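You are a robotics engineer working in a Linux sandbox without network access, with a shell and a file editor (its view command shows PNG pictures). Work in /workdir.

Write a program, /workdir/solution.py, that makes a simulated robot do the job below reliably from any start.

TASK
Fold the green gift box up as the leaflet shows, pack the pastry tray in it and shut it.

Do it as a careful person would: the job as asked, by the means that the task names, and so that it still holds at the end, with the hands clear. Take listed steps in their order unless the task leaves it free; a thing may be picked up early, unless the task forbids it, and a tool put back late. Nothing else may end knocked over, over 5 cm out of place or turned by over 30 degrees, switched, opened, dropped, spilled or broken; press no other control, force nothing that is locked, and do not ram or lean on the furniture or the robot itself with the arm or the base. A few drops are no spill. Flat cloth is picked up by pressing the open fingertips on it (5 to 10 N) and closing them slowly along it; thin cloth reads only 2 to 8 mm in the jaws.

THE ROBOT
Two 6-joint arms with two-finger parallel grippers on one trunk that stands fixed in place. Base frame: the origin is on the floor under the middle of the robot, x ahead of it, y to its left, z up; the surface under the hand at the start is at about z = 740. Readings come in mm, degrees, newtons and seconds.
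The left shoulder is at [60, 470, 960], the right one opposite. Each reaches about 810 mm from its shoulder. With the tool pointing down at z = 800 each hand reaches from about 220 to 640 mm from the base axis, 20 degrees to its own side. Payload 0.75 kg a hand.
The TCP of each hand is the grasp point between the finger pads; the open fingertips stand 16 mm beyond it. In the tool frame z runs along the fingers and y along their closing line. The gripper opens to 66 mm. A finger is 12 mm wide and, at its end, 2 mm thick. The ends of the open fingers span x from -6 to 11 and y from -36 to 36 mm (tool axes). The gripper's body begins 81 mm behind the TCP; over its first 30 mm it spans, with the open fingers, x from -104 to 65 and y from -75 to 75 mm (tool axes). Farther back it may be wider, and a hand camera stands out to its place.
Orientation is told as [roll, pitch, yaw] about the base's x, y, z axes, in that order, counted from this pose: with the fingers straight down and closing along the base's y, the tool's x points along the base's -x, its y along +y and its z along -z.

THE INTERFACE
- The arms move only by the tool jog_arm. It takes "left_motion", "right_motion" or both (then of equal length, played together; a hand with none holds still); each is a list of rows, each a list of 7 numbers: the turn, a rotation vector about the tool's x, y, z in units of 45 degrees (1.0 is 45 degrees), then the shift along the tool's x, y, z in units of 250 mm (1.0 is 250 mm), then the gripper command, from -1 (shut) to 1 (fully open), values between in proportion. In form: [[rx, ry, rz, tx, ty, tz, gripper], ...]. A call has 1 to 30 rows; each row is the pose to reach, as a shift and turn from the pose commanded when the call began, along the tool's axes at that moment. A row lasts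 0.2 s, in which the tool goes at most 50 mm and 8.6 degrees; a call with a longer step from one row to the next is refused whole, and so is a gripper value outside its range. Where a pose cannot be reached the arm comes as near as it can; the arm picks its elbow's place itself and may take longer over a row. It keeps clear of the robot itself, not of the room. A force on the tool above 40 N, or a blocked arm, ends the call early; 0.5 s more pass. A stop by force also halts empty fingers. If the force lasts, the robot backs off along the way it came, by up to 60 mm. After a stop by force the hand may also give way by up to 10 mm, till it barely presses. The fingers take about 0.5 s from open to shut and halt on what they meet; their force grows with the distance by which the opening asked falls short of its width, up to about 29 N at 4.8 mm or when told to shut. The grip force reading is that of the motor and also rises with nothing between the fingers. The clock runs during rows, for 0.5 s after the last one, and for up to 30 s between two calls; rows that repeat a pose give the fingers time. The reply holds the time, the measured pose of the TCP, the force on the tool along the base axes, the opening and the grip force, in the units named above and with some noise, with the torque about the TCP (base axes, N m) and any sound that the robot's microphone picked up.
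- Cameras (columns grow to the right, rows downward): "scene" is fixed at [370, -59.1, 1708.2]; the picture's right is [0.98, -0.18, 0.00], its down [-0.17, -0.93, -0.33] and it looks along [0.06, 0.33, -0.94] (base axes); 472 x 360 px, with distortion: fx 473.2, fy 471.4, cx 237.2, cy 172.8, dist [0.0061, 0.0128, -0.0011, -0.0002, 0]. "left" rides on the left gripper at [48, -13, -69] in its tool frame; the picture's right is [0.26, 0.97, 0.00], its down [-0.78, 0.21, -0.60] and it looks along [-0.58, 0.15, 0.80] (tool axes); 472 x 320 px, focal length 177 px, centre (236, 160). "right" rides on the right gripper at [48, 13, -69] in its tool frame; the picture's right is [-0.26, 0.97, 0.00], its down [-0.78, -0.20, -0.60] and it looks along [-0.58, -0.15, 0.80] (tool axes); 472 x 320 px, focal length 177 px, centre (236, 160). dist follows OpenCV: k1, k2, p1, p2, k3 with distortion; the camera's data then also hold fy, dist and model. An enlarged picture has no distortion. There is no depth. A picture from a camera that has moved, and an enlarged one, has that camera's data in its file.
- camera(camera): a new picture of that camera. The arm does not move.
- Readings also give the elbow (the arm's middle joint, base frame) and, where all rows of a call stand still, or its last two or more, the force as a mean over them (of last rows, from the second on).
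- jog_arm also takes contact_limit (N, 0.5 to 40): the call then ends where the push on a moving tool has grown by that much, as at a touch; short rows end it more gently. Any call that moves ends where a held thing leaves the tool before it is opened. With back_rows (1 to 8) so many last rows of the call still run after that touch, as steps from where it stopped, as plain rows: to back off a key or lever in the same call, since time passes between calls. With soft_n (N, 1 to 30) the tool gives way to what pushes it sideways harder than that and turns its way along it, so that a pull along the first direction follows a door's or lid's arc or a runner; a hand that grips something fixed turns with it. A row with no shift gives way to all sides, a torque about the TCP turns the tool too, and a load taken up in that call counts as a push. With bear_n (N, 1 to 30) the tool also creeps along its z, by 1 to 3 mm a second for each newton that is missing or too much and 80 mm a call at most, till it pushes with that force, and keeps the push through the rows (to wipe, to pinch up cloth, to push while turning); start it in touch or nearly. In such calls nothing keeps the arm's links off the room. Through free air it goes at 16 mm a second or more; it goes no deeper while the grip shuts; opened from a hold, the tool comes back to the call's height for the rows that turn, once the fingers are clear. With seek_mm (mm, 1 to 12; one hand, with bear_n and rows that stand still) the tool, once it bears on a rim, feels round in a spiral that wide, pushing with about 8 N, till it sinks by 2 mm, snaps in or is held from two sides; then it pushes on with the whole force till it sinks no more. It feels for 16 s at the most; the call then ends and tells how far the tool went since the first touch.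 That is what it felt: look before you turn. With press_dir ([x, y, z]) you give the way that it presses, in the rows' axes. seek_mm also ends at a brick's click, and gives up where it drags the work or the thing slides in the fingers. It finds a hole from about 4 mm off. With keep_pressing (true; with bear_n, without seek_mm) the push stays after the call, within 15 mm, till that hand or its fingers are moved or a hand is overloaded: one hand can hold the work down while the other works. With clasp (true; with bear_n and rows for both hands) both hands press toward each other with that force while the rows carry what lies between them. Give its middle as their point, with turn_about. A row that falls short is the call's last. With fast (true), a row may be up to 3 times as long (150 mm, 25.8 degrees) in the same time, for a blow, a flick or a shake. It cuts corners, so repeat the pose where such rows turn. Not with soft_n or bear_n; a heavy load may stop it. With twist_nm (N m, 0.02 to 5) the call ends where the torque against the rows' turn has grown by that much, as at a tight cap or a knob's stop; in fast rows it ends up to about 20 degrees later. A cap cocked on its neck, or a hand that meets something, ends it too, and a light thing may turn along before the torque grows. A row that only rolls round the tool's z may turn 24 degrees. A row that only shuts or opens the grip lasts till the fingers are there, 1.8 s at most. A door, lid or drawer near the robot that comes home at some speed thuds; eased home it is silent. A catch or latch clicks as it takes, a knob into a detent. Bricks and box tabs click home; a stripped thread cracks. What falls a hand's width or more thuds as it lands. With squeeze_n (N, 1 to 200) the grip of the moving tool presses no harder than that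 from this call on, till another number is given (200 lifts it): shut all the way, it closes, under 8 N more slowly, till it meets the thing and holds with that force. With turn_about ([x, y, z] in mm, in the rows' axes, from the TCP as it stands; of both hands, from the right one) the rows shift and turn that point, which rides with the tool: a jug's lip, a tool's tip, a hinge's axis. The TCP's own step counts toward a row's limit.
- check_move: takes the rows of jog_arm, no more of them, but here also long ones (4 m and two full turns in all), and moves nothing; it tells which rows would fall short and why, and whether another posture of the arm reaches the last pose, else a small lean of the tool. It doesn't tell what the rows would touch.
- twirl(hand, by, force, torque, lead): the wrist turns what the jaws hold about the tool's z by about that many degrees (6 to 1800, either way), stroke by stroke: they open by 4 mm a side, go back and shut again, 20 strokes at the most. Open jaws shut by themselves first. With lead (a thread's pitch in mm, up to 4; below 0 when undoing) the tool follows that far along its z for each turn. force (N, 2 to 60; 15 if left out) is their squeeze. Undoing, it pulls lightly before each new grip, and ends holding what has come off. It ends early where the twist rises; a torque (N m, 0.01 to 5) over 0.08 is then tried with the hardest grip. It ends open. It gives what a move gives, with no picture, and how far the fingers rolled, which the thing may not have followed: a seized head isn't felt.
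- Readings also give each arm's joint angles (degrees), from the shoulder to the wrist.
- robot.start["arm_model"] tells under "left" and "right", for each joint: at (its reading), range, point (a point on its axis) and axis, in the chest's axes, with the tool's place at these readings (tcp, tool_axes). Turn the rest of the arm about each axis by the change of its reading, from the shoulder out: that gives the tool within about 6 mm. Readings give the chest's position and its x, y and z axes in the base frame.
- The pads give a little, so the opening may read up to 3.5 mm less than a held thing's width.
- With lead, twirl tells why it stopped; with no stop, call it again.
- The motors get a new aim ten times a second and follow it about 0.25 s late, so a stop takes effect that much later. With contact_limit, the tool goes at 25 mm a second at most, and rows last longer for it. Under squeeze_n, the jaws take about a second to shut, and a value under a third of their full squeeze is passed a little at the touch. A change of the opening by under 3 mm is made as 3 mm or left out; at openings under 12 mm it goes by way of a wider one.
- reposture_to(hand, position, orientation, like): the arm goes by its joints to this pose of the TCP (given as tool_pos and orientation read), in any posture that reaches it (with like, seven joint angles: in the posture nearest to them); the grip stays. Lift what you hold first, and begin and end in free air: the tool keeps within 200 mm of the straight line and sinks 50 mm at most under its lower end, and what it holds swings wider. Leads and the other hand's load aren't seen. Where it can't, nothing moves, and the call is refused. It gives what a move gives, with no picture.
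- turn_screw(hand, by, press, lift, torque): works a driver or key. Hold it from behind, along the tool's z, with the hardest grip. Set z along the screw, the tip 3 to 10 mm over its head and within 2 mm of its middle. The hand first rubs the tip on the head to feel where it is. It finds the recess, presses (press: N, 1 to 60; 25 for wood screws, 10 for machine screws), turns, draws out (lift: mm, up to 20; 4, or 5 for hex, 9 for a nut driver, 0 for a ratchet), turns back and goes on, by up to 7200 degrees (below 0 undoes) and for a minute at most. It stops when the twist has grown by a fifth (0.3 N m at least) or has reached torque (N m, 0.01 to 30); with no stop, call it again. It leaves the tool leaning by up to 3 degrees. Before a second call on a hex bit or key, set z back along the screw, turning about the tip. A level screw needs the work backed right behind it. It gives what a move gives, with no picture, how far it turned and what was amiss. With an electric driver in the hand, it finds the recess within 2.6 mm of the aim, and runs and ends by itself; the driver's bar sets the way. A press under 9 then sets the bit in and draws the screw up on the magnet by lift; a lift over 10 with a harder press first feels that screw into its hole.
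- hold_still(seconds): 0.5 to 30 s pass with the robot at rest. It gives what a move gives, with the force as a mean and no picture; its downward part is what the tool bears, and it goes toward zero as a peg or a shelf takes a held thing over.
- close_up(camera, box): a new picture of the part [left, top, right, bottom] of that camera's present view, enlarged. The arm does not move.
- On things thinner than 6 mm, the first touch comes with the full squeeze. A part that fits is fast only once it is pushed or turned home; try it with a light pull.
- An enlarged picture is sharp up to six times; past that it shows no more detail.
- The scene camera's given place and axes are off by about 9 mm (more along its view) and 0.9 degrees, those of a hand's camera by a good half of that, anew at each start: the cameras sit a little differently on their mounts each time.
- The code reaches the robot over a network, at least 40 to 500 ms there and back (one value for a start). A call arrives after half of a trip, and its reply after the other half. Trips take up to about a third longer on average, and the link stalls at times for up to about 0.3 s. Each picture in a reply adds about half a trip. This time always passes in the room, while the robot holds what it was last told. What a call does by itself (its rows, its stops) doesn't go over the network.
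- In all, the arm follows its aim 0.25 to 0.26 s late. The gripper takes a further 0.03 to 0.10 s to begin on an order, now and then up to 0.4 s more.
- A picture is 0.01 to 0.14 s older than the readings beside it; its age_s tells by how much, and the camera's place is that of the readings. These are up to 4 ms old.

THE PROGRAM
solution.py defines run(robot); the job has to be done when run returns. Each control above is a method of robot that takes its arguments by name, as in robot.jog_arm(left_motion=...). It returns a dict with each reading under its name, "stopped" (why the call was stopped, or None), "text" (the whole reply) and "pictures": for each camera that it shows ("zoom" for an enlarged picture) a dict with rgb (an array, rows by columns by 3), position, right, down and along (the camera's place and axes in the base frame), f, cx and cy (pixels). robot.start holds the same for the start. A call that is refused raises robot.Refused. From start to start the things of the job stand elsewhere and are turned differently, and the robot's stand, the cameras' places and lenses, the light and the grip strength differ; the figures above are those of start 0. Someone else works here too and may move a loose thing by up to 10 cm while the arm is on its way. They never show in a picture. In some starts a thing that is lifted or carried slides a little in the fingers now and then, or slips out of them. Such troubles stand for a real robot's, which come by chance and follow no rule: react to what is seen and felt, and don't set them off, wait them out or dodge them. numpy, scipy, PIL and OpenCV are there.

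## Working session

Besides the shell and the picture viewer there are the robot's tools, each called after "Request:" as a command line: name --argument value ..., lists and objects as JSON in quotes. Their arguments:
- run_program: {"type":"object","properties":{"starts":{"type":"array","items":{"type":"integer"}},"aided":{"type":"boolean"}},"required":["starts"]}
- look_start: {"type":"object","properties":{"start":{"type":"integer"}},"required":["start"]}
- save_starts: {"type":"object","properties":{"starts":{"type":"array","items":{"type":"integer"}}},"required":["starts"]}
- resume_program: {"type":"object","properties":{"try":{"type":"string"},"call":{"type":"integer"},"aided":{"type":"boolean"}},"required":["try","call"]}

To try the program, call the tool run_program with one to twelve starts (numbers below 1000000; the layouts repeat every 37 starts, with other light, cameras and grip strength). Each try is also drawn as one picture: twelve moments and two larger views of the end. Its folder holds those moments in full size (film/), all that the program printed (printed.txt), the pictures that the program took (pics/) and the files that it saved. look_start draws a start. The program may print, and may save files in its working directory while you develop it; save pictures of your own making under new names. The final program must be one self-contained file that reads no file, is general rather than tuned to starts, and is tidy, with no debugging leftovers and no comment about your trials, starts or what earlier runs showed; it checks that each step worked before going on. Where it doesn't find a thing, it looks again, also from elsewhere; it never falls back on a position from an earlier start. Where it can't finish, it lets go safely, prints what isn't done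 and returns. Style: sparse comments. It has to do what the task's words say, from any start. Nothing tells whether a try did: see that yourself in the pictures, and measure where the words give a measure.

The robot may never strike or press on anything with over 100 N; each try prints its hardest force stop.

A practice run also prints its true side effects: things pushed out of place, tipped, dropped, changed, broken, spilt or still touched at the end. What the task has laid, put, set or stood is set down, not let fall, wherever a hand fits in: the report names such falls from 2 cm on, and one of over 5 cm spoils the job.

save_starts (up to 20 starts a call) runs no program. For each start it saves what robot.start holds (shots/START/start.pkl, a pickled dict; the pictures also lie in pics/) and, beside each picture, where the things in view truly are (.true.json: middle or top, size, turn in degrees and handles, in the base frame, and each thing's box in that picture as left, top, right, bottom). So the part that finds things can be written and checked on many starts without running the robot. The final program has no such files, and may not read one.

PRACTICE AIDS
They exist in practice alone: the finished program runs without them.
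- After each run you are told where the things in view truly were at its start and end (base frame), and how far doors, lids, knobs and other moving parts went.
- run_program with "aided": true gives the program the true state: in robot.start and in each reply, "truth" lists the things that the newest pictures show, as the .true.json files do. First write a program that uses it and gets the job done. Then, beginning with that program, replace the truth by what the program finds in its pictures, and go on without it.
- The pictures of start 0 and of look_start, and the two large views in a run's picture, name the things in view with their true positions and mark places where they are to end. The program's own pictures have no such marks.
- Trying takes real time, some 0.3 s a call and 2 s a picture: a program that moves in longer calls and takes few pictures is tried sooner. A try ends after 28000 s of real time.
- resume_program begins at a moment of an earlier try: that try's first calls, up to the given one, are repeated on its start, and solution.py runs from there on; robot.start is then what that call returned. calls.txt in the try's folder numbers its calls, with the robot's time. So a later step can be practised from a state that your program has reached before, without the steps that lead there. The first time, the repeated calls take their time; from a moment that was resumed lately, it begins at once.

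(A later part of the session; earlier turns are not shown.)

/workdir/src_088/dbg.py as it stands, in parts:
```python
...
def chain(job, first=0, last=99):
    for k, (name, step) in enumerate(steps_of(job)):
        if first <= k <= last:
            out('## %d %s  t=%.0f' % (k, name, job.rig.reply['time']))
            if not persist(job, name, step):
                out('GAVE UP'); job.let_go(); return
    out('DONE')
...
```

View /workdir/runs/088_start12002/film.png

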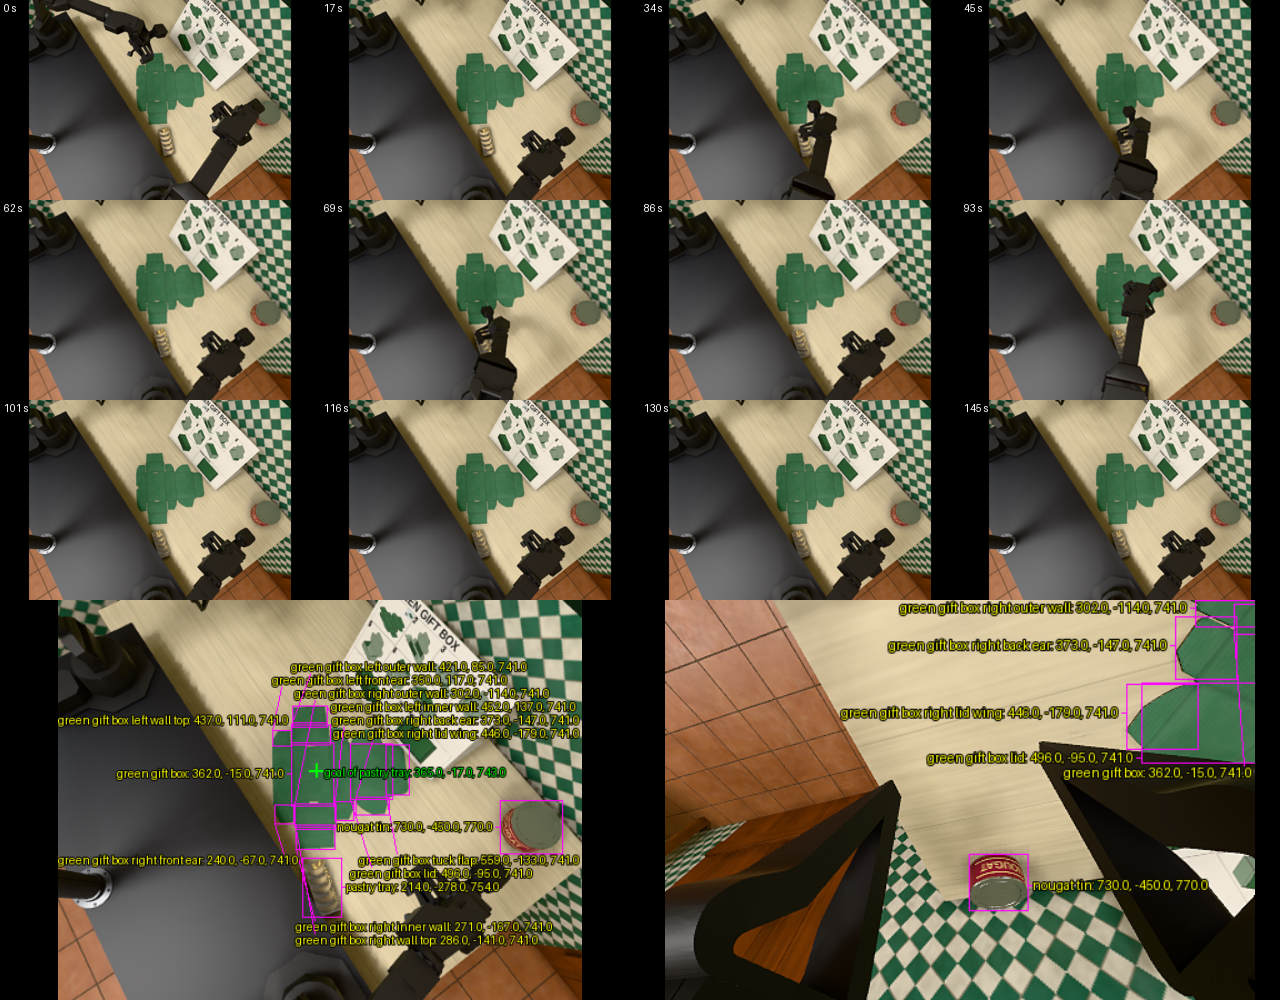

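```bash
cd /workdir && cat mont.py && python3 mont.py 088_start12002 3 0.9 018 020 023 040 042 045 062 064 067 084 086 088 && cat src/arm.py
```

```text
import sys,glob,cv2,numpy as np,os
# usage: mont.py run cols scale [file prefixes...]
run=sorted(glob.glob(f'runs/{sys.argv[1]}*'))[-1] if sys.argv[1]!='last' else sorted(glob.glob('runs/*'))[-1]
cols=int(sys.argv[2]);sc=float(sys.argv[3])
fs=[]
for p in sys.argv[4:] or ['pics/*']:
    fs+=[f for f in sorted(glob.glob(run+'/'+(p if '/' in p else 'pics/'+p)+'*')) if f.endswith('png') and (not os.path.basename(f).startswith('000_') or '000' in p)]
ims=[]
for f in fs:
    im=cv2.imread(f); im=(255*(im/255.)**0.7).astype(np.uint8)
    k=min(472/im.shape[1],360/im.shape[0])*sc
    im=cv2.resize(im,None,fx=k,fy=k,interpolation=cv2.INTER_CUBIC if k>1 else cv2.INTER_AREA)
    t=np.zeros((int(360*sc)+2,int(472*sc)+2,3),np.uint8);t[:im.shape[0],:im.shape[1]]=im
    cv2.putText(t,os.path.basename(f)[:-4],(3,14),0,0.5,(0,255,255),1);ims.append(t)
while len(ims)%cols: ims.append(ims[0]*0)
cv2.imwrite('v/a.png',np.vstack([np.hstack(ims[i:i+cols]) for i in range(0,len(ims),cols)]))
TABLE = 740.0
UP = np.array([0.0, 0.0, 1.0])
TIP = np.array([3.3, 0.0, 16.4])
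OPEN = 66.0
PLAY = np.radians([0.22, 0.58, 0.52, 0.2, 0.15, 0.35])
STIFFNESS = np.array([70, 260, 230, 78, 37, 10.0])
REACH = 592

# A waypoint of the fingertips; what is left out stays as it is.
Goal = namedtuple('Goal', 'tip axes grip push time', defaults=[None] * 5)


class Failed(Exception):
    pass


def hand_axes(back, across):
    """Tool axes from the direction toward the wrist and the rough direction of the tool's y."""
    z = -unit(back)
    y = unit(across - np.dot(across, z) * z)
    return np.array([np.cross(y, z), y, z]).T


def leaning(azimuth, degrees):
    a, b = np.radians([azimuth, degrees])
    return np.array([np.cos(a) * np.sin(b), np.sin(a) * np.sin(b), np.cos(b)])


class Arm:
    """One arm in calibrated coordinates, with feed-forward for its sag and joint friction."""

    def __init__(self, name, start):
        self.name, self.side = name, SIDES[name]
        self.chain = Chain(start['arm_model'][name], np.array(start['chest position']))
        self.shoulder = self.chain.points[1]
        self.errors = np.zeros(15)
        self.grip = min(start[name + '_gripper_width'], OPEN)
        self.read(start)
        self.resync()

    def read(self, reply):
        self.told = np.array(reply[self.name + '_tool_pos'], float), from_rpy(reply[self.name + '_orientation'])
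        self.q = self.chain.solve(*self.told, np.radians(reply[self.name + '_joint angles'])[JOINTS])
        self.width = reply[self.name + '_gripper_width']

    def resync(self):
        self.want, self.way, self.push = self.q.copy(), np.zeros(6), np.zeros(3)
        self.cmd = self.chain.pose(self.q + 0.8 * self.sag(self.q))
        self.adrift = True

    def pose(self, q=None, errors=None):
        """True fingertip centre and tool axes at the joint readings q."""
        errors = self.errors if errors is None else errors
        p, R = self.chain.pose((self.q if q is None else q) + np.radians(errors[:6]))
        return p + R @ TIP + errors[6:9], R

    def mount(self, errors=None):
        errors = self.errors if errors is None else errors
        return MOUNT[self.name][0] + errors[9:12], rot(np.radians(errors[12:])) @ MOUNT[self.name][1]

    def eye(self, q=None, errors=None):
        (tip, R), (p, axes) = self.pose(q, errors), self.mount(errors)
        return tip + R @ (p - TIP), R @ axes

    def aim(self):
        return self.pose(self.want)

    def solve(self, tip, R, near):
        bias = np.radians(self.errors[:6])
        return self.chain.solve(tip - R @ TIP - self.errors[6:9], R, near + bias) - bias

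    def posture(self, tip, R, slack=0):
        """Joint angles for a pose with the elbow up and the wrist bent down, or None."""
        arm = tip - 216 * R[:, 2] - self.shoulder
        if not 215 < np.linalg.norm(arm) < REACH + 4 * slack:
            return None
        q = np.array([self.chain.axes[0, 2] * np.arctan2(arm[1], arm[0]), 0, 1.7, 0, 0, 0])
        for _ in range(12):
            _, _, points, axes = self.chain.links(q)
            J = np.cross(axes[1:3], points[4] - points[1:3]).T
            q[1:3] += np.clip(np.linalg.lstsq(J, self.shoulder + arm - points[4], rcond=None)[0], -0.4, 0.4)
        _, tool, _, axes = self.chain.links(q)
        frame = np.array([np.cross(axes[4], axes[3]), axes[4], axes[3]]).T
        q[3:] = Rotation.from_matrix(frame.T @ R @ tool.T @ frame).as_euler('ZYZ') * [1, 1, np.sign(axes[5] @ axes[3])]
        q = self.solve(tip, R, q)
        fits = (q > self.chain.range[:, 0] + 0.08).all() and (q < self.chain.range[:, 1] - 0.08).all()
        return q if fits and q[4] > 0.25 - 0.1 * slack and np.linalg.norm(self.pose(q)[0] - tip) < 0.5 else None

    def sag(self, q):
        tcp, tool, points, axes = self.chain.links(q)
        lever = lambda j, x: np.cross(axes[j], x - points[j])[2] / 1000
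        hand = tcp - 100 * tool[:, 2]
        return np.radians([0, 1.0 * lever(1, hand) + 3.2 * lever(1, points[2]), 2.4 * lever(2, hand),
                           2.0 * lever(3, hand), 2.0 * lever(4, hand), 0])

    def command(self, q):
        self.way = np.clip(self.way + (q - self.want) / np.radians(0.15), -1, 1)
        self.want = q
        tcp, tool, points, axes = self.chain.links(q)
        strain = np.cross(axes, tcp + tool @ TIP - points) @ self.push / 1000 / STIFFNESS
        return self.chain.pose(q + self.sag(q) + self.way * PLAY + strain)

    def rows(self, track, shares):
        """Rows for jog_arm at these shares of a track."""
        (p0, R0), rows = self.cmd, []
        for share in shares:
            row = np.array([np.interp(share * track[-1, 0], track[:, 0], column) for column in track.T])
            self.grip, self.push = row[7], row[8:]
            (p, R), (p1, R1) = self.cmd, self.command(row[1:7])
            shift, spun = p1 - p, rotvec(R.T @ R1)
            k = 1 / max(1, np.linalg.norm(shift) / 49.5, np.degrees(np.linalg.norm(spun)) / 8.5)
            self.cmd = p, R = p + k * shift, R @ rot(k * spun)
            rows.append(np.r_[rotvec(R0.T @ R) / (np.pi / 4), R0.T @ (p - p0) / 250,
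                              np.clip(2 * self.grip / OPEN - 1, -1, 1)].tolist())
        return rows

    def track(self, goals, speed, spin, row=None):
        """Rows of time, joint angles, opening and push, straight through the goals."""
        rows = [np.r_[0, self.want, self.grip, self.push] if row is None else row]
        tip, R = self.pose(rows[0][1:7])
        for goal in goals:
            old = tip, R, rows[-1][7], rows[-1][8:], 1e-3
            tip1, R1, grip, push, least = (a if b is None else b for a, b in zip(old, Goal(*goal)))
            shift, spun, extras = np.subtract(tip1, tip), rotvec(R.T @ R1), rows[-1][7:]
            change = np.r_[grip, push] - extras
            time = max(np.linalg.norm(shift) / speed, np.degrees(np.linalg.norm(spun)) / spin,
                       abs(change[0]) / 100, np.linalg.norm(change[1:]) / 15, least)
            count = int(np.ceil(time / 0.1))
            for k in np.arange(1, count + 1) / count:
                q = self.solve(tip + k * shift, R @ rot(k * spun), rows[-1][1:7])
                rows.append(np.r_[rows[-1][0] + time / count, q, extras + k * change])
            tip, R = np.array(tip1, float), R1
        return np.array(rows)

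    def leeway(self, track):
        """How far a track keeps from the ends of the wrist's joints and from a straight wrist."""
        q = track[:, 4:7]
        return min((q - self.chain.range[3:, 0]).min(), (self.chain.range[3:, 1] - q).min(), 3 * (q[:, 1].min() - 0.15))

    def swing(self, tip, R, grip, height):
        """Like track: up to a clear height, over by the joints, and down to the pose."""
        start, above = self.aim()[0], np.r_[tip[:2], max(tip[2], height)]
        goal = self.posture(above, R, 1)
        if goal is None:
            raise Failed(f'the {self.name} hand cannot reach {np.round(tip)}')
        rows = list(self.track([Goal(np.r_[start[:2], max(start[2], height)], push=np.zeros(3))], 150, 40))
        first, last = rows[-1][1:], np.r_[goal, self.grip if grip is None else grip, 0, 0, 0]
        floor = min(max(start[2], height), above[2])
        for k in np.linspace(0, 1, 25)[1:]:
            row = first + k * (last - first)
            (p, A), (p0, A0) = self.pose(row[:6]), self.pose(rows[-1][1:7])
            if p[2] < floor:
                p = np.r_[p[:2], floor]
                row[:6] = self.solve(p, A, row[:6])
            time = max(np.linalg.norm(p - p0) / 210, np.degrees(np.linalg.norm(rotvec(A0.T @ A))) / 39,
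                       np.degrees(np.abs(row[:6] - rows[-1][1:7]).max()) / 70, 1e-3)
            rows.append(np.r_[rows[-1][0] + time, row])
        return np.vstack([rows, self.track([(tip,)], 130, 40, rows[-1])[1:]])


class Rig:
    """Both arms and the calls that move them."""

    def __init__(self, robot):
        self.robot = robot
        self.arms = {name: Arm(name, robot.start) for name in SIDES}
        self.left, self.right = self.arms.values()
        self.carrying, self.clicks = False, 0

    def take(self, reply):
        self.clicks += len(re.findall(r'heard:.*click', reply['text']))
        for arm in self.arms.values():
            arm.read(reply)
        TRACE(self, reply)
        return reply

    def place(self, arm, tip, R):
        q = arm.posture(tip, R)
        p, axes = arm.chain.pose(q + arm.sag(q))
        self.take(self.robot.reposture_to(hand=arm.name, position=p.tolist(), orientation=to_rpy(axes).tolist(),
                                          like=np.degrees(np.insert(q, 2, 0)).tolist()))
        arm.cmd, arm.want, arm.way, arm.push = (p, axes), q, np.zeros(6), np.zeros(3)
        arm.adrift = False

    def move(self, paths, speed=120, spin=38, rest=0, **options):
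        self.play({arm: arm.track(goals, speed, spin) for arm, goals in paths.items()}, rest, **options)

    def travel(self, goals, height=100, rest=0):
        self.play({arm: arm.swing(*Goal(*goal)[:3], TABLE + height) for arm, goal in goals.items()}, rest)

    def play(self, tracks, rest=0, **options):
        """Send the tracks, stretched to end together. Card that only comes off a finger does not end them."""
        count = max(1, int(np.ceil(max(track[-1, 0] for track in tracks.values()) / 0.2)))
        shares = np.minimum(np.arange(1, count + rest + 1) / count, 1)
        while len(shares):
            done = int(np.ceil(len(shares) / np.ceil(len(shares) / 30)))
            motions = {arm.name + '_motion': arm.rows(track, shares[:done]) for arm, track in tracks.items()}
            reply = self.take(self.robot.jog_arm(**motions, **options))
            trouble = reply['stopped'] or ('a pose was out of reach' if 'out of reach' in reply['text'] else None)
            if trouble:
                for arm in self.arms.values() if reply['stopped'] else tracks:
                    arm.resync()
                row = re.search(r'row (\d+).*held thing left', trouble)
                if not row or self.carrying:
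                    raise Failed(trouble)
                done = max(1, int(row[1]) - 1)
            shares = shares[done:]
```

View /workdir/v/a.png

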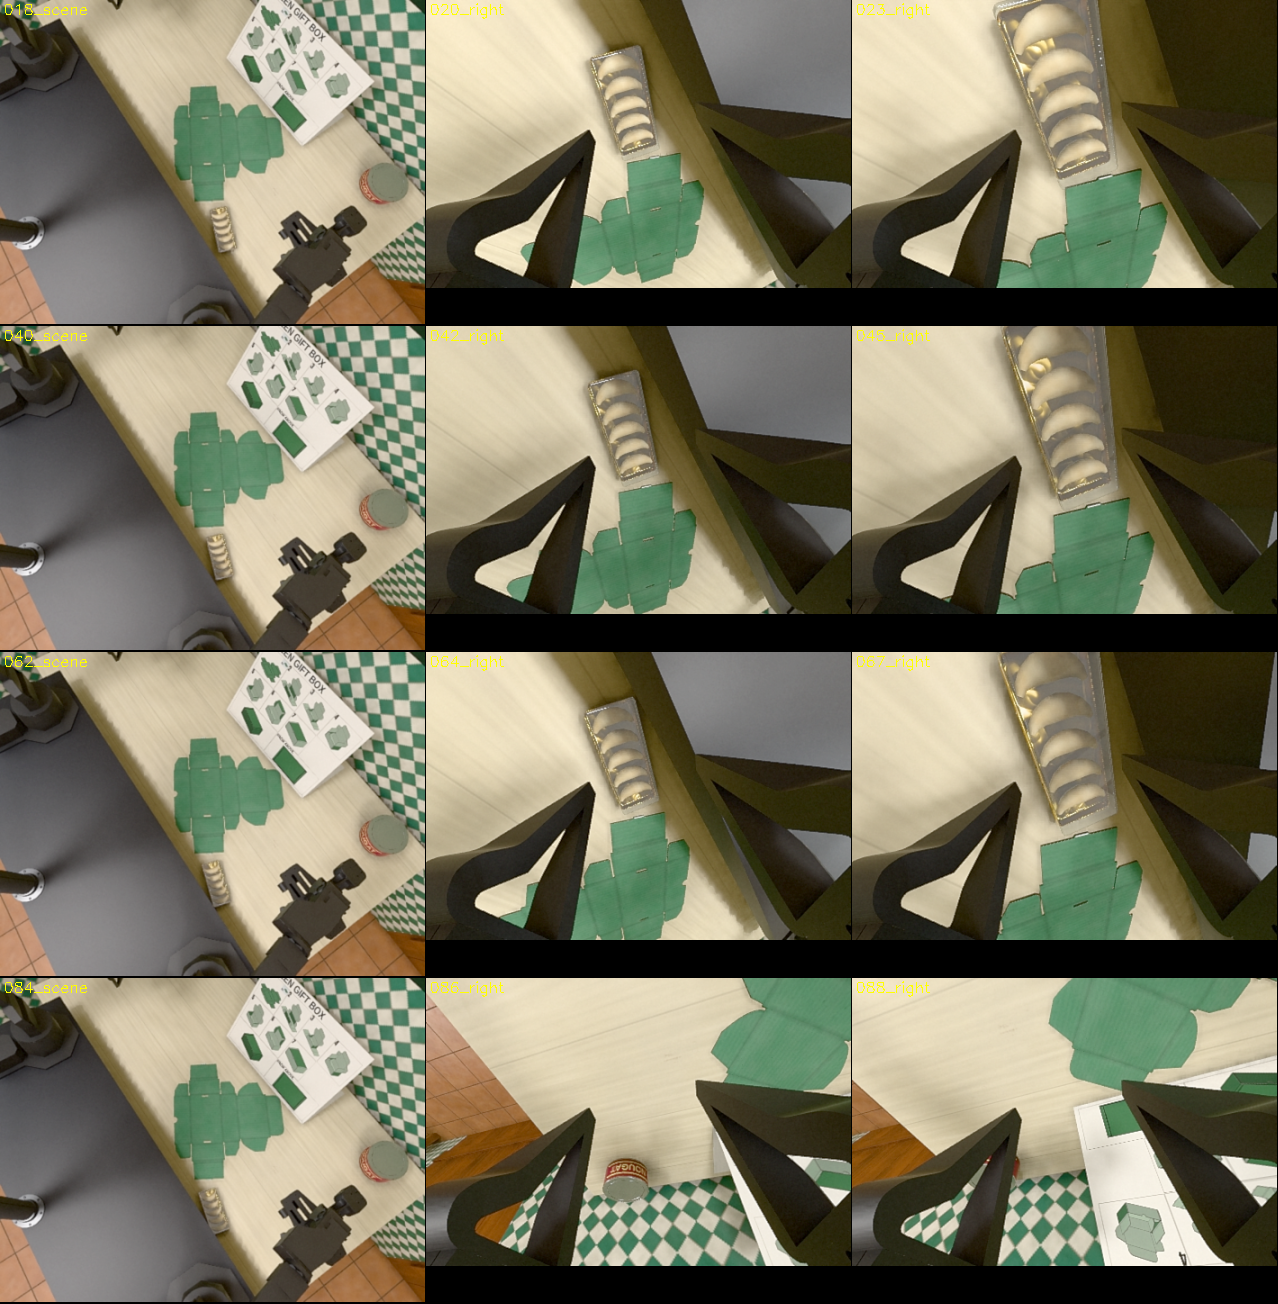

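```bash
cd /workdir && cat src/dbg.py && cat src/e.py && cat src/e2.py && cat src/fold9.py && cat mk.sh && cat an5.py && cat sx
```

```text
import pickle, time, copy, traceback, base64, zlib
np.set_printoptions(precision=1, suppress=True, linewidth=220)
LOG = []
JOB = []
SHORT = {'left wall top': 'Lt', 'right wall top': 'Rt', 'right inner wall': 'Ri', 'right outer wall': 'Ro', 'left inner wall': 'Li', 'left outer wall': 'Lo',
         'right front ear': 'RFe', 'right back ear': 'RBe', 'left front ear': 'LFe', 'left back ear': 'LBe', 'front wall': 'F', 'back wall': 'B', 'lid': 'lid',
         'tuck flap': 'tuck', 'left lid wing': 'Lw', 'right lid wing': 'Rw'}
def truth(reply):
    return {t['name'].replace('green gift box ', ''): t for t in reply.get('truth') or []}
def tstr(reply):
    T = truth(reply)
    s = ''
    if 'green gift box' in T:
        b = T['green gift box']; s = 'box %d,%d,%d y%d t%d' % (*b['centre'], b['yaw'] + 90, b['tilt'])
    if 'pastry tray' in T:
        b = T['pastry tray']; s += ' tray %d,%d,%d y%d t%d' % (*b['centre'], b['yaw'], b['tilt'])
    return s + ' ' + ' '.join('%s=%.0f' % (v, T[k]['now']) for k, v in SHORT.items() if k in T and abs(T[k]['now']) > 0.5)
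PLAIN = (np.ndarray, list, tuple, dict, float, int, str, type(None), np.floating)
def snapshot(job):
    keep = lambda o, skip=(): copy.deepcopy({k: v for k, v in vars(o).items() if isinstance(v, PLAIN) and k not in skip})
    return dict(arms={a.name: keep(a) for a in (job.left, job.right)}, job=keep(job), box=job.box and dict(job.box.state),
                eyes=keep(job.eyes, ('sightings', 'fingers', 'misfit', 'views')))
def TRACE(rig, r):
    rig.reply = r
    LOG.append(dict(r={k: v for k, v in r.items() if k != 'pictures'}, state=snapshot(JOB[0])))
    extra = [l for l in r['text'].split('\n') if 'joints allow' not in l and not l.startswith(('left_', 'right_', 'time', 'chest', 'stop', 'camera', 'picture'))]
    if extra or r['stopped']: out('   !!', (r['stopped'] or '')[:90], [e.replace('approached as far as the arm can', '')[:150] for e in extra])
OUT = open('log.txt', 'w')
def out(*a):
    print(*a, file=OUT); OUT.flush()
def bstr(box):
    s = box.state
    short = lambda k: SHORT.get(k.replace('top', 'inner') + ' wall') or SHORT.get(k) or SHORT.get(k + ' flap') or SHORT.get(k.replace('wing', 'lid wing')) or k
    return 'est %.1f,%.1f y%.1f ' % (s['x'], s['y'], s['yaw']) + ' '.join('%s=%.0f' % (short(k), v) for k, v in s.items() if k not in ('x', 'y', 'z', 'yaw') and abs(v) > 0.5)
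def say(job, label, *arms):
    rig = job.rig
    if LOG: LOG[-1]['state'] = snapshot(job)
    loc = lambda p: (p - job.box.at(0, 0, 0)) @ job.box.axes()
    out('%5.1f %s' % (rig.reply['time'], label), *['%s%s e%s F%s w%.0f' % (a.name[0], loc(a.pose()[0]), loc(a.pose()[0]) - loc(a.aim()[0]), (np.array(rig.reply[a.name + '_wrist_force']) @ job.box.axes()).round().astype(int), a.width) for a in arms],
        '|', tstr(rig.reply) if arms else tstr(rig.reply) + ' | ' + bstr(job.box))
def begin(robot):
    st = pickle.loads(zlib.decompress(base64.b64decode(STATE))) if 'STATE' in globals() else None
    if st:
        for k, v in {**st['start'], **st['r']}.items(): robot.start.setdefault(k, v)
        robot.start['arm_model'] = st['start']['arm_model']
        robot.start['pictures'] = {k: dict(st['scene'], rgb=np.zeros((360, 472, 3), np.uint8)) for k in ('scene', 'left', 'right')}
    job = Packing(robot); JOB.append(job); job.rig.reply = robot.start
    if st:
        s = st['state']
        for a in (job.left, job.right): vars(a).update(s['arms'][a.name])
        vars(job).update(s['job']); vars(job.eyes).update(s['eyes'])
        job.box = Box(0, 0, 0); job.box.state.update({k: v for k, v in s['box'].items() if k in job.box.state})
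    return job
VIEWS = []
def keep_views(job, views, names, spread, scans):
    VIEWS.append(dict(t=job.rig.reply['time'], names=names, spread=spread, scans=scans, loose=list(job.loose), state=dict(job.box.state), truth=truth(job.rig.reply),
                      views=[dict(rgb=v.rgb.astype(np.uint8), position=v.p, right=v.R[:, 0], down=v.R[:, 1], along=v.R[:, 2], f=v.f[0], fy=v.f[1], cx=v.c[0], cy=v.c[1]) for v in views]))
def chain(job, first=0, last=99):
    for k, (name, step) in enumerate(steps_of(job)):
        if first <= k <= last:
            out('## %d %s  t=%.0f' % (k, name, job.rig.reply['time']))
            if not persist(job, name, step):
                out('GAVE UP'); job.let_go(); return
    out('DONE')
def run(robot):
    job = begin(robot)
    try:
        script(job)
    except Exception:
        out(traceback.format_exc()[-900:])
    finally:
        pickle.dump(VIEWS, open('views.pkl', 'wb'))
        scene = {k: v for k, v in robot.start['pictures']['scene'].items() if k != 'rgb'}
        pickle.dump(dict(start={k: v for k, v in robot.start.items() if k not in ('pictures', 'truth')}, scene=scene, log=LOG), open('log.pkl', 'wb'))
def script(job): chain(job)
def script(job):
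    job.unhold(job.left)
    self = job; worker, holder = job.right, job.left
    def goal(angle, depth, lean=0, width=OPEN, tuck=None):
        lid, push = self.crease('lid'), 0
        rear = lid.at(LID - depth, angle, CARD / 2)
        if tuck:
            front = lid.at(LID, angle) + depth * lid.along(angle + tuck) - CARD / 2 * lid.along(angle + tuck + 90)
            lean, width = angle - 90 + tuck / 2, np.linalg.norm(front - rear)
            push = np.interp(tuck, [65, 110], [0, 3.5])
        R = self.oblique(lid.along(lean), lid.along(lean + 90), 'left', np.interp(lean, [-25, 25], [0.45, 0.85]))
        return rear + width / 2 * lid.along(lean + 90) + 2.6 * lid.along(lean), R, width, -push * lid.along(lean)
    opening = [goal(a, 20, np.interp(a, [-30, 10], [-15, -25])) for a in np.linspace(-44, 28, 5)]
    tip, R = opening[0][:2]
    self.hold_rim((tip - 85 * R[:, 2], R, OPEN))
    self.rig.move({worker: opening + [goal(32, 30, tuck=65), goal(36, 32, tuck=90), goal(41, 33, tuck=120), goal(50, 33, tuck=120)]}, speed=50, rest=10)
    self.rig.move({worker: [goal(41, 33, tuck=120), goal(32, 30, tuck=65), opening[-1]]}, speed=50)
    say(job, 'aborted', worker)
    job.let_go(); job.inspect()
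    chain(job, 14, 14)
def persist(job, name, step):
    """Run a step till its checks pass; after a failure let go and look at everything anew."""
    for job.retries in range(7):
        try:
            if job.retries:
                job.let_go()
                job.inspect()
            step()
            return True
        except (Failed, job.robot.Refused, ValueError) as trouble:
            print(f'Could not {name} yet: {trouble}')
            out('  ** FAILED', str(trouble)[:150])
    return False


def steps_of(job):
    steps = [('find the box', job.look_round), ('clear the tray away', job.clear_tray),
             ('lay the blank out', job.lay_out), ('raise the front wall', job.raise_front),
             ('raise the back wall', job.raise_back)]
    steps += [(f'fold the {side} ears', partial(job.fold_ears, side)) for side in ('right', 'left')]
    steps += [(f'lock the {side} wall', partial(job.lock_side, side)) for side in SIDES]
    steps += [('check the side walls', job.check_sides), ('pack the tray', job.pack_tray)]
    steps += [(f'fold the {side} wing', partial(job.fold_wing, side)) for side in SIDES]
    return steps + [('fold the tuck', job.fold_tuck), ('shut the lid', job.shut_lid)]
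#!/bin/bash
cd /workdir; for f in kin model see fing arm eyes tray job $(ls src | grep -o '^fold[a-z0-9]*') dbg "$@"; do cat src/$f.py; echo; echo; done > solution.py; python3 -m py_compile solution.py
import sys,pickle,glob,numpy as np
np.set_printoptions(precision=1,suppress=True,linewidth=200)
run=sorted(glob.glob(f'runs/{sys.argv[1]}*'))[-1]; D=pickle.load(open(run+'/log.pkl','rb'))
t0,t1=map(float,sys.argv[2:4])
for l in D['log']:
    r=l['r']
    if t0<=r['time']<=t1:
        T={t['name'].replace('green gift box ',''):t for t in r.get('truth') or []}
        b=T.get('green gift box')
        s='%.1f '%r['time']+('box %s y%.1f t%.1f'%(np.array(b['centre']),b['yaw'],b['tilt']) if b else '')
        for k in ('left outer wall','left wall top','left inner wall','right outer wall','right wall top','right inner wall','front wall','back wall'):
            if k in T: s+=' %s=%.1f'%(''.join(w[0] for w in k.split()),T[k]['now'])
        s+=' L%s R%s w%.0f,%.0f'%(np.array(r['left_tool_pos']),np.array(r['right_tool_pos']),r['left_gripper_width'],r['right_gripper_width'])
        print(s, [x for x in r['text'].split('\n') if 'heard' in x])
#!/bin/bash
d=$(ls -d /workdir/runs/* | tail -${1:-1}); for r in $d; do echo $r; sed -E 's/ tray [0-9,-]+ y-?[0-9]+ t[0-9]+//; s/ (LFe|LBe|RFe|RBe|lid|tuck)=-?[0-9]+//g; s/ \| est.*//' $r/log.txt | cut -c1-200; done
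```

```bash
cd /workdir && cat src/fold3.py
```

```text
class Packing(Sides):
    """Putting the tray in, folding the lid's flaps and shutting it."""

    def tray_is_in(self):
        """Look down into the box: the tray has to hide its floor and none of its rim."""
        arm = self.right
        self.rig.travel({arm: (self.box.at(0, 50, 135), hand_axes(UP, self.box.axes()[:, 0]), OPEN)}, 200, 2)
        self.look([arm], ['lid', 'tuck'])
        view = self.eyes.hand(arm)
        self.withdraw(arm, height=200)

        def card(us, vs, height):
            return view.sample(view.green, view.project([[self.box.at(u, v, height) for u in us] for v in vs])) > 0.1

        floor = card(range(-12, 21, 4), range(-40, 41, 5), 22).mean()
        rim = min(card(range(-40, 41, 4), sign * np.array([81, 84, 87]), 57).any(0).mean() for sign in (1, -1))
        out('   floor %.2f rim %.2f' % (floor, rim))
        if floor > 0.4 or rim < 0.7:
            return False
        middle, yaw = self.box.place()[:2], self.box.state['yaw']
        self.tray = match_tray(view, middle - 18, middle + 18, [yaw + 90, yaw - 90], 1.0, TABLE + 17)[1]
        return True

    def carry_in(self):
        arm = self.right
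        if self.retries:
            self.search_tray()
        self.face_box([self.left])
        self.pick_tray()
        start, (u, v, _) = arm.aim()[0], self.box.axes().T
        over = lambda aside, lift: (self.box.at(2, aside, self.grip_height + CARD + lift),
                                    hand_axes(UP, self.box.axes()[:, 0] * np.sign(u @ arm.aim()[1][:, 1])))
        way = [] if (start - over(0, 0)[0]) @ v > 185 else [(start + 55 * UP,), over(195, 70)]
        self.rig.move({arm: way + [over(195, 18)]}, rest=2)
        self.look([self.left], ['lid'])
        held, reach = arm.pose()[0], 40 if self.retries < 2 else 9
        place = find_tray(self.eyes.hand(arm), held[:2] - reach, held[:2] + reach, held[2] - self.grip_height + 14)
        if arm.width < 47:
            raise Failed('the tray has left the fingers')
        slid = 0 if place is None else (place[:2] - held[:2]) @ v[:2]
        say(self, 'over box %.1f' % slid, arm)
        if self.retries < 2 and (place is None or abs(slid) > 15):
            raise Failed('the tray does not sit well in the fingers')
        self.rig.move({arm: [over(180, 70), over(-slid, 70),
                             Goal(*over(-slid, 62), time=0.4), Goal(*over(-slid, 15), time=0.8)]})
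        self.put_tray(over(-slid, 0)[0], 63)
        self.withdraw(self.left)

    def pack_tray(self):
        """Put the tray in the middle of the box, so that the lid's wings find room at its ends."""
        arm = self.right
        self.bring_box(LID_NEAR)
        if not (self.retries and self.tray_is_in()):
            self.carry_in()
        for _ in range(3):
            if not self.tray_is_in():
                raise Failed('the tray does not lie in the box')
            tip, (u, v, _) = point(*self.tray[:2], 15 + CARD), self.box.axes().T
            aside = (tip - self.box.at(0, 0, 0)) @ v
            say(self, 'aside %.1f' % aside, arm)
            if abs(aside) < 6:
                return
            self.rig.travel({arm: (tip + 70 * UP, hand_axes(UP, u), OPEN)}, 140)
            self.grip_tray(tip)
            self.rig.move({arm: [(tip + 4 * UP,), (tip - aside * v + 4 * UP,)]}, speed=30)
            self.put_tray(tip - aside * v, 63)

    def oblique(self, along, across, side, lean):
        """Tool axes for a hand that comes along a panel and leans to this side of the box."""
        R = hand_axes(along + lean * self.outward(side), across)
        return R if R[:, 0] @ self.outward(side) > 0 else R * [-1, -1, 1]

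    def wing_goal(self, side, angle):
        crease = self.crease(side + ' wing', 165)
        R = hand_axes(UP - SIDES[side] * Y + np.interp(angle, [0, 130], [-0.27, 0.15]) * X, Y)
        push = crease.along(angle + 90)
        return crease.at(36, angle, CARD / 2 + overhang(R, push)), R, 0, 1.5 * push * (angle > 0)

    def fold_wing(self, side):
        """One hand pinches the lid, the other sweeps the wing."""
        worker, holder = self.crew(side)
        name, other = side + ' wing', 'left' if side == 'right' else 'right'
        self.loosen([name])
        self.bring_box(LID_NEAR)

        def grip(angle, out=0):
            lid = self.crease('lid', -25 * SIDES[side])
            R = self.oblique(lid.along(angle), lid.along(angle + 90), other, 0.4)
            return lid.at(86, angle) - out * R[:, 2], R

        self.approach({holder: (*grip(self.box.state['lid'], 85), 50)}, 200)
        rest = self.box.state['lid']
        self.rig.move({holder: [grip(rest), Goal(time=0.4), Goal(grip=0), Goal(time=0.4),
                                grip((rest - 15) / 2), grip(-15)]}, speed=70)
        self.box.state['lid'] = -15
        tip, R = self.wing_goal(side, -25)[:2]
        self.rig.travel({worker: (tip + 45 * self.outward(side) + 15 * UP, R, 0)}, 130, 1)
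        self.look([worker], ['lid'], 4)
        self.rig.move({worker: [self.wing_goal(side, a) for a in (-25, 0, 20, 40, 60, 80, 100, 120, 135)]}, speed=60)
        crease = self.crease(name, 165)
        self.overbend(worker, lambda a: self.wing_goal(side, a), lambda: crease.angle_of(worker.pose()[0], 5), 149)
        tip, R = self.wing_goal(side, 60)[:2]
        self.rig.move({worker: [self.wing_goal(side, a) for a in (130, 110, 90)]
                       + [(tip, R, 0, FREE), (tip + 45 * self.outward(side) + 20 * UP,)]}, speed=80)
        self.rig.move({holder: [grip(-27), Goal(grip=50), grip(-27, 85)]}, speed=80)
        self.box.state.update({name: 92, 'lid': -30})
        self.withdraw(worker, holder, height=200)
        self.look([], ['lid', 'tuck'], scans=[[name]])
        self.demand(name, 75)

    def hold_rim(self, goal, height=200):
        self.hold(self.left, (0, -86, 57), self.crease('right outer').hand(38), self.right, goal, height)

    def fold_tuck(self):
        worker, holder = self.right, self.left
        self.bring_box(LID_NEAR)

        def goal(angle, tuck, out=0):
            lid, lean = self.crease('lid', -20), np.interp(tuck, [0, 80], [0.45, 0.9])
            R = self.oblique(lid.along(angle + tuck), lid.along(angle + tuck + 90), 'left', lean)
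            return lid.at(LID, angle) + 25 * lid.along(angle + tuck) - out * R[:, 2], R

        lid, tuck = self.box.state['lid'], self.box.state['tuck']
        self.hold_rim((*goal(lid, tuck, 55), 40))
        self.rig.move({worker: [goal(lid, tuck), Goal(time=0.4), Goal(grip=0), Goal(time=0.4)]
                       + [goal(*pose) for pose in np.linspace((lid, tuck), (-32, 115), 7)]}, speed=60, rest=20)
        say(self, 'tuck bent', worker, holder)
        self.rig.move({worker: [goal(-30, 90), goal(-28, 70), Goal(grip=40), goal(-28, 70, 60)]}, speed=80, rest=1)
        self.box.state.update({'lid': -30, 'tuck': 65})
        self.look([worker, holder], ['lid', 'tuck'], 10)
        self.demand('tuck', 50)
        self.unhold(holder)

    def open_lid(self):
        """Push a half-shut lid back by the edge of its tuck."""
        worker, holder = self.right, self.left
        rest, tuck = self.box.state['lid'], self.box.state['tuck']

        def goal(angle, ahead=0):
            lid = self.crease('lid', 10)
            R = self.oblique(lid.along(4), lid.along(94), 'left', np.interp(angle, [-40, 40], [0.5, 0.9]))
            return lid.at(LID, angle) + TUCK * lid.along(angle + tuck) + ahead * lid.up + 30 * R[:, 2], R, 0

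        self.hold_rim(goal(rest, 16), 150)
        self.rig.move({worker: [goal(angle) for angle in np.linspace(rest, -55, 9)]}, speed=60, rest=20)
        say(self, 'opened', worker)
        self.rig.move({worker: [goal(-30), goal(-5, 10), (goal(-5, 25)[0] + 50 * UP,)]}, speed=60)
        self.unhold(holder)
        self.withdraw(worker, holder, height=240)
        self.box.state['lid'] = 0
        self.inspect()

    def shut_lid(self):
        """Bring the lid over with one finger while the other keeps the tuck bent till it is inside the front wall."""
        worker, holder = self.right, self.left
        if self.box.state['lid'] > 30 and self.box.state['tuck'] < 85:
            self.open_lid()
        if self.box.state['lid'] < 30:
            if self.box.state['lid'] < -15 or not self.near(LID_NEAR, 45, 12):
                self.bring_box(LID_NEAR)
            if self.box.state['tuck'] < 50:
                self.fold_tuck()

        def goal(angle, depth, lean=0, width=OPEN, tuck=None):
            lid, push = self.crease('lid'), 0
            rear = lid.at(LID - depth, angle, CARD / 2)
            if tuck:
                front = lid.at(LID, angle) + depth * lid.along(angle + tuck) - CARD / 2 * lid.along(angle + tuck + 90)
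                lean, width = angle - 90 + tuck / 2, np.linalg.norm(front - rear)
                push = np.interp(tuck, [65, 110], [0, 3.5])
            R = self.oblique(lid.along(lean), lid.along(lean + 90), 'left', np.interp(lean, [-25, 25], [0.45, 0.85]))
            return rear + width / 2 * lid.along(lean + 90) + 2.6 * lid.along(lean), R, width, -push * lid.along(lean)

        behind = np.interp(self.box.state['lid'], [-50, -8, 25], [-68, -15, 19])
        opening = [goal(a, 20, np.interp(a, [-30, 10], [-15, -25])) for a in np.linspace(behind, 28, 5)]
        tip, R = opening[0][:2]
        self.hold_rim((tip - 85 * R[:, 2], R, OPEN))
        self.rig.move({worker: opening[:1]}, speed=50, rest=1)
        say(self, 'astride', worker)
        if np.linalg.norm(worker.pose()[0] - tip) > 9:
            raise Failed('the fingers did not get round the lid')
        self.rig.move({worker: opening[1:] + [goal(32, 30, tuck=65), goal(36, 32, tuck=90)]}, speed=50)
        for bend in 120, 128, 136:
            self.rig.move({worker: [goal(41, 33, tuck=bend), goal(50, 33, tuck=bend)]}, speed=50)
            say(self, 'half shut', worker)
            self.rig.move({worker: [goal(59, 32, tuck=bend), goal(68, 29, tuck=bend - 5)]}, speed=40)
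            say(self, 'tuck in', worker)
            if worker.pose()[0][2] < worker.aim()[0][2] + 6:
                break
        else:
            self.rig.move({worker: [goal(41, 33, tuck=bend), goal(32, 30, tuck=65), opening[-1]]}, speed=50)
            raise Failed('the tuck does not go inside the front wall')
        self.rig.move({worker: [goal(70, 27, 0, 45), goal(80, 22, 0, 50), goal(90, 18, 0, 50), Goal(push=-8 * UP)]},
                      speed=40, rest=20)
        say(self, 'pressed', worker, holder)
        self.rig.move({worker: [Goal(push=FREE), (worker.aim()[0] + 60 * UP,)]}, speed=40)
        self.unhold(holder)
        self.withdraw(worker, holder)
        self.box.state.update({'lid': 88, 'tuck': 90})
        self.inspect()
        self.demand('lid', 81)
        self.demand('tuck', 78)
```

```bash
cd /workdir && cat > src/e2.py <<'E'
def script(job):
    job.retries = 0
    chain(job, 0, 1)
E
./mk.sh e2
```

```text
(no output)
```

Request:
run_program --starts '[12002]' --aided true

```text
start 12002: the program ran to its end; ended at 91 s after 65 calls; force stops 0; side effects: none; picture: runs/089_start12002/film.png
truly, at the start (base frame, mm): green gift box middle [362.0, -15.0, 741.0], turned -121.0 degrees; pastry tray middle [243.0, -284.0, 754.0], turned -112.0 degrees; green gift box inside top [365.0, -17.0, 743.0], turned -121.0 degrees; green gift box left front ear middle [350.0, 117.0, 741.0], turned to -0.0 degrees (shut 90.0, open 0.0); green gift box front wall middle [294.0, 26.0, 741.0], turned to 0.0 degrees (shut 90.0, open 0.0); green gift box left outer wall middle [421.0, 85.0, 741.0], turned to -0.0 degrees (shut 90.0, open 0.0); green gift box left wall top middle [437.0, 111.0, 741.0], turned to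 -0.0 degrees (shut 90.0, open 0.0); green gift box left inner wall middle [452.0, 137.0, 741.0], turned to -0.0 degrees (shut 90.0, open 0.0); green gift box left back ear middle [483.0, 37.0, 741.0], turned to 0.0 degrees (shut 90.0, open 0.0); green gift box back wall middle [429.0, -55.0, 741.0], turned to -0.0 degrees (shut 90.0, open 0.0); green gift box right front ear middle [240.0, -67.0, 741.0], turned to -0.0 degrees (shut 90.0, open 0.0); green gift box right outer wall middle [302.0, -114.0, 741.0], turned to -0.0 degrees (shut 90.0, open 0.0); green gift box right back ear middle [373.0, -147.0, 741.0], turned to 0.0 degrees (shut 90.0, open 0.0); green gift box right wall top middle [286.0, -141.0, 741.0], turned to -0.0 degrees (shut 90.0, open 0.0); green gift box left lid wing middle [546.0, -12.0, 741.0], turned to 0.0 degrees (shut 90.0, open 0.0); green gift box lid middle [496.0, -95.0, 741.0], turned to -0.0 degrees (shut 90.0, open 0.0)
truly, at the end (base frame, mm): green gift box middle [362.0, -15.0, 741.0], turned -121.0 degrees; pastry tray middle [214.0, -277.0, 754.0], turned -109.0 degrees; green gift box inside top [365.0, -17.0, 743.0], turned -121.0 degrees; green gift box right lid wing middle [446.0, -179.0, 741.0], turned to 0.0 degrees (shut 90.0, open 0.0); green gift box right inner wall middle [271.0, -167.0, 741.0], turned to -0.0 degrees (shut 90.0, open 0.0); green gift box right back ear middle [373.0, -147.0, 741.0], turned to 0.0 degrees (shut 90.0, open 0.0); green gift box right wall top middle [286.0, -141.0, 741.0], turned to -0.0 degrees (shut 90.0, open 0.0); green gift box left front ear middle [350.0, 117.0, 741.0], turned to -0.0 degrees (shut 90.0, open 0.0); green gift box right outer wall middle [302.0, -114.0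, 741.0], turned to -0.0 degrees (shut 90.0, open 0.0); green gift box left inner wall middle [452.0, 137.0, 741.0], turned to -0.0 degrees (shut 90.0, open 0.0); green gift box left wall top middle [437.0, 111.0, 741.0], turned to -0.0 degrees (shut 90.0, open 0.0); green gift box left outer wall middle [421.0, 85.0, 741.0], turned to -0.0 degrees (shut 90.0, open 0.0); green gift box tuck flap middle [559.0, -133.0, 741.0], turned to -0.0 degrees (shut 90.0, open 0.0); green gift box lid middle [496.0, -95.0, 741.0], turned to -0.0 degrees (shut 90.0, open 0.0); nougat tin middle [730.0, -450.0, 770.0], turned -115.0 degrees; green gift box right front ear middle [240.0, -67.0, 741.0], turned to -0.0 degrees (shut 90.0, open 0.0)
truly, parts that move: green gift box left front ear turns from 90 (shut) to 0 (open) degrees: -0 at the start, -0 to -0 on the way, -0 at the end; green gift box front wall turns from 90 (shut) to 0 (open) degrees: 0 at the start, 0 to 0 on the way, 0 at the end; green gift box left outer wall turns from 90 (shut) to 0 (open) degrees: -0 at the start, -0 to -0 on the way, -0 at the end; green gift box left wall top turns from 90 (shut) to 0 (open) degrees: -0 at the start, -0 to -0 on the way, -0 at the end; green gift box left inner wall turns from 90 (shut) to 0 (open) degrees: -0 at the start, -0 to -0 on the way, -0 at the end; green gift box left back ear turns from 90 (shut) to 0 (open) degrees: 0 at the start, 0 to 0 on the way, 0 at the end; green gift box back wall turns from 90 (shut) to 0 (open) degrees: -0 at the start, -0 to -0 on the way, -0 at the end; green gift box right front ear turns from 90 (shut) to 0 (open) degrees: -0 at the start, -0 to -0 on the way, -0 at the end
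Could not clear the tray away yet: stopped in row 2 (right hand): the held thing left the tool; the commanded pose is now the measured one
Could not clear the tray away yet: stopped in row 2 (right hand): the held thing left the tool; the commanded pose is now the measured one
```

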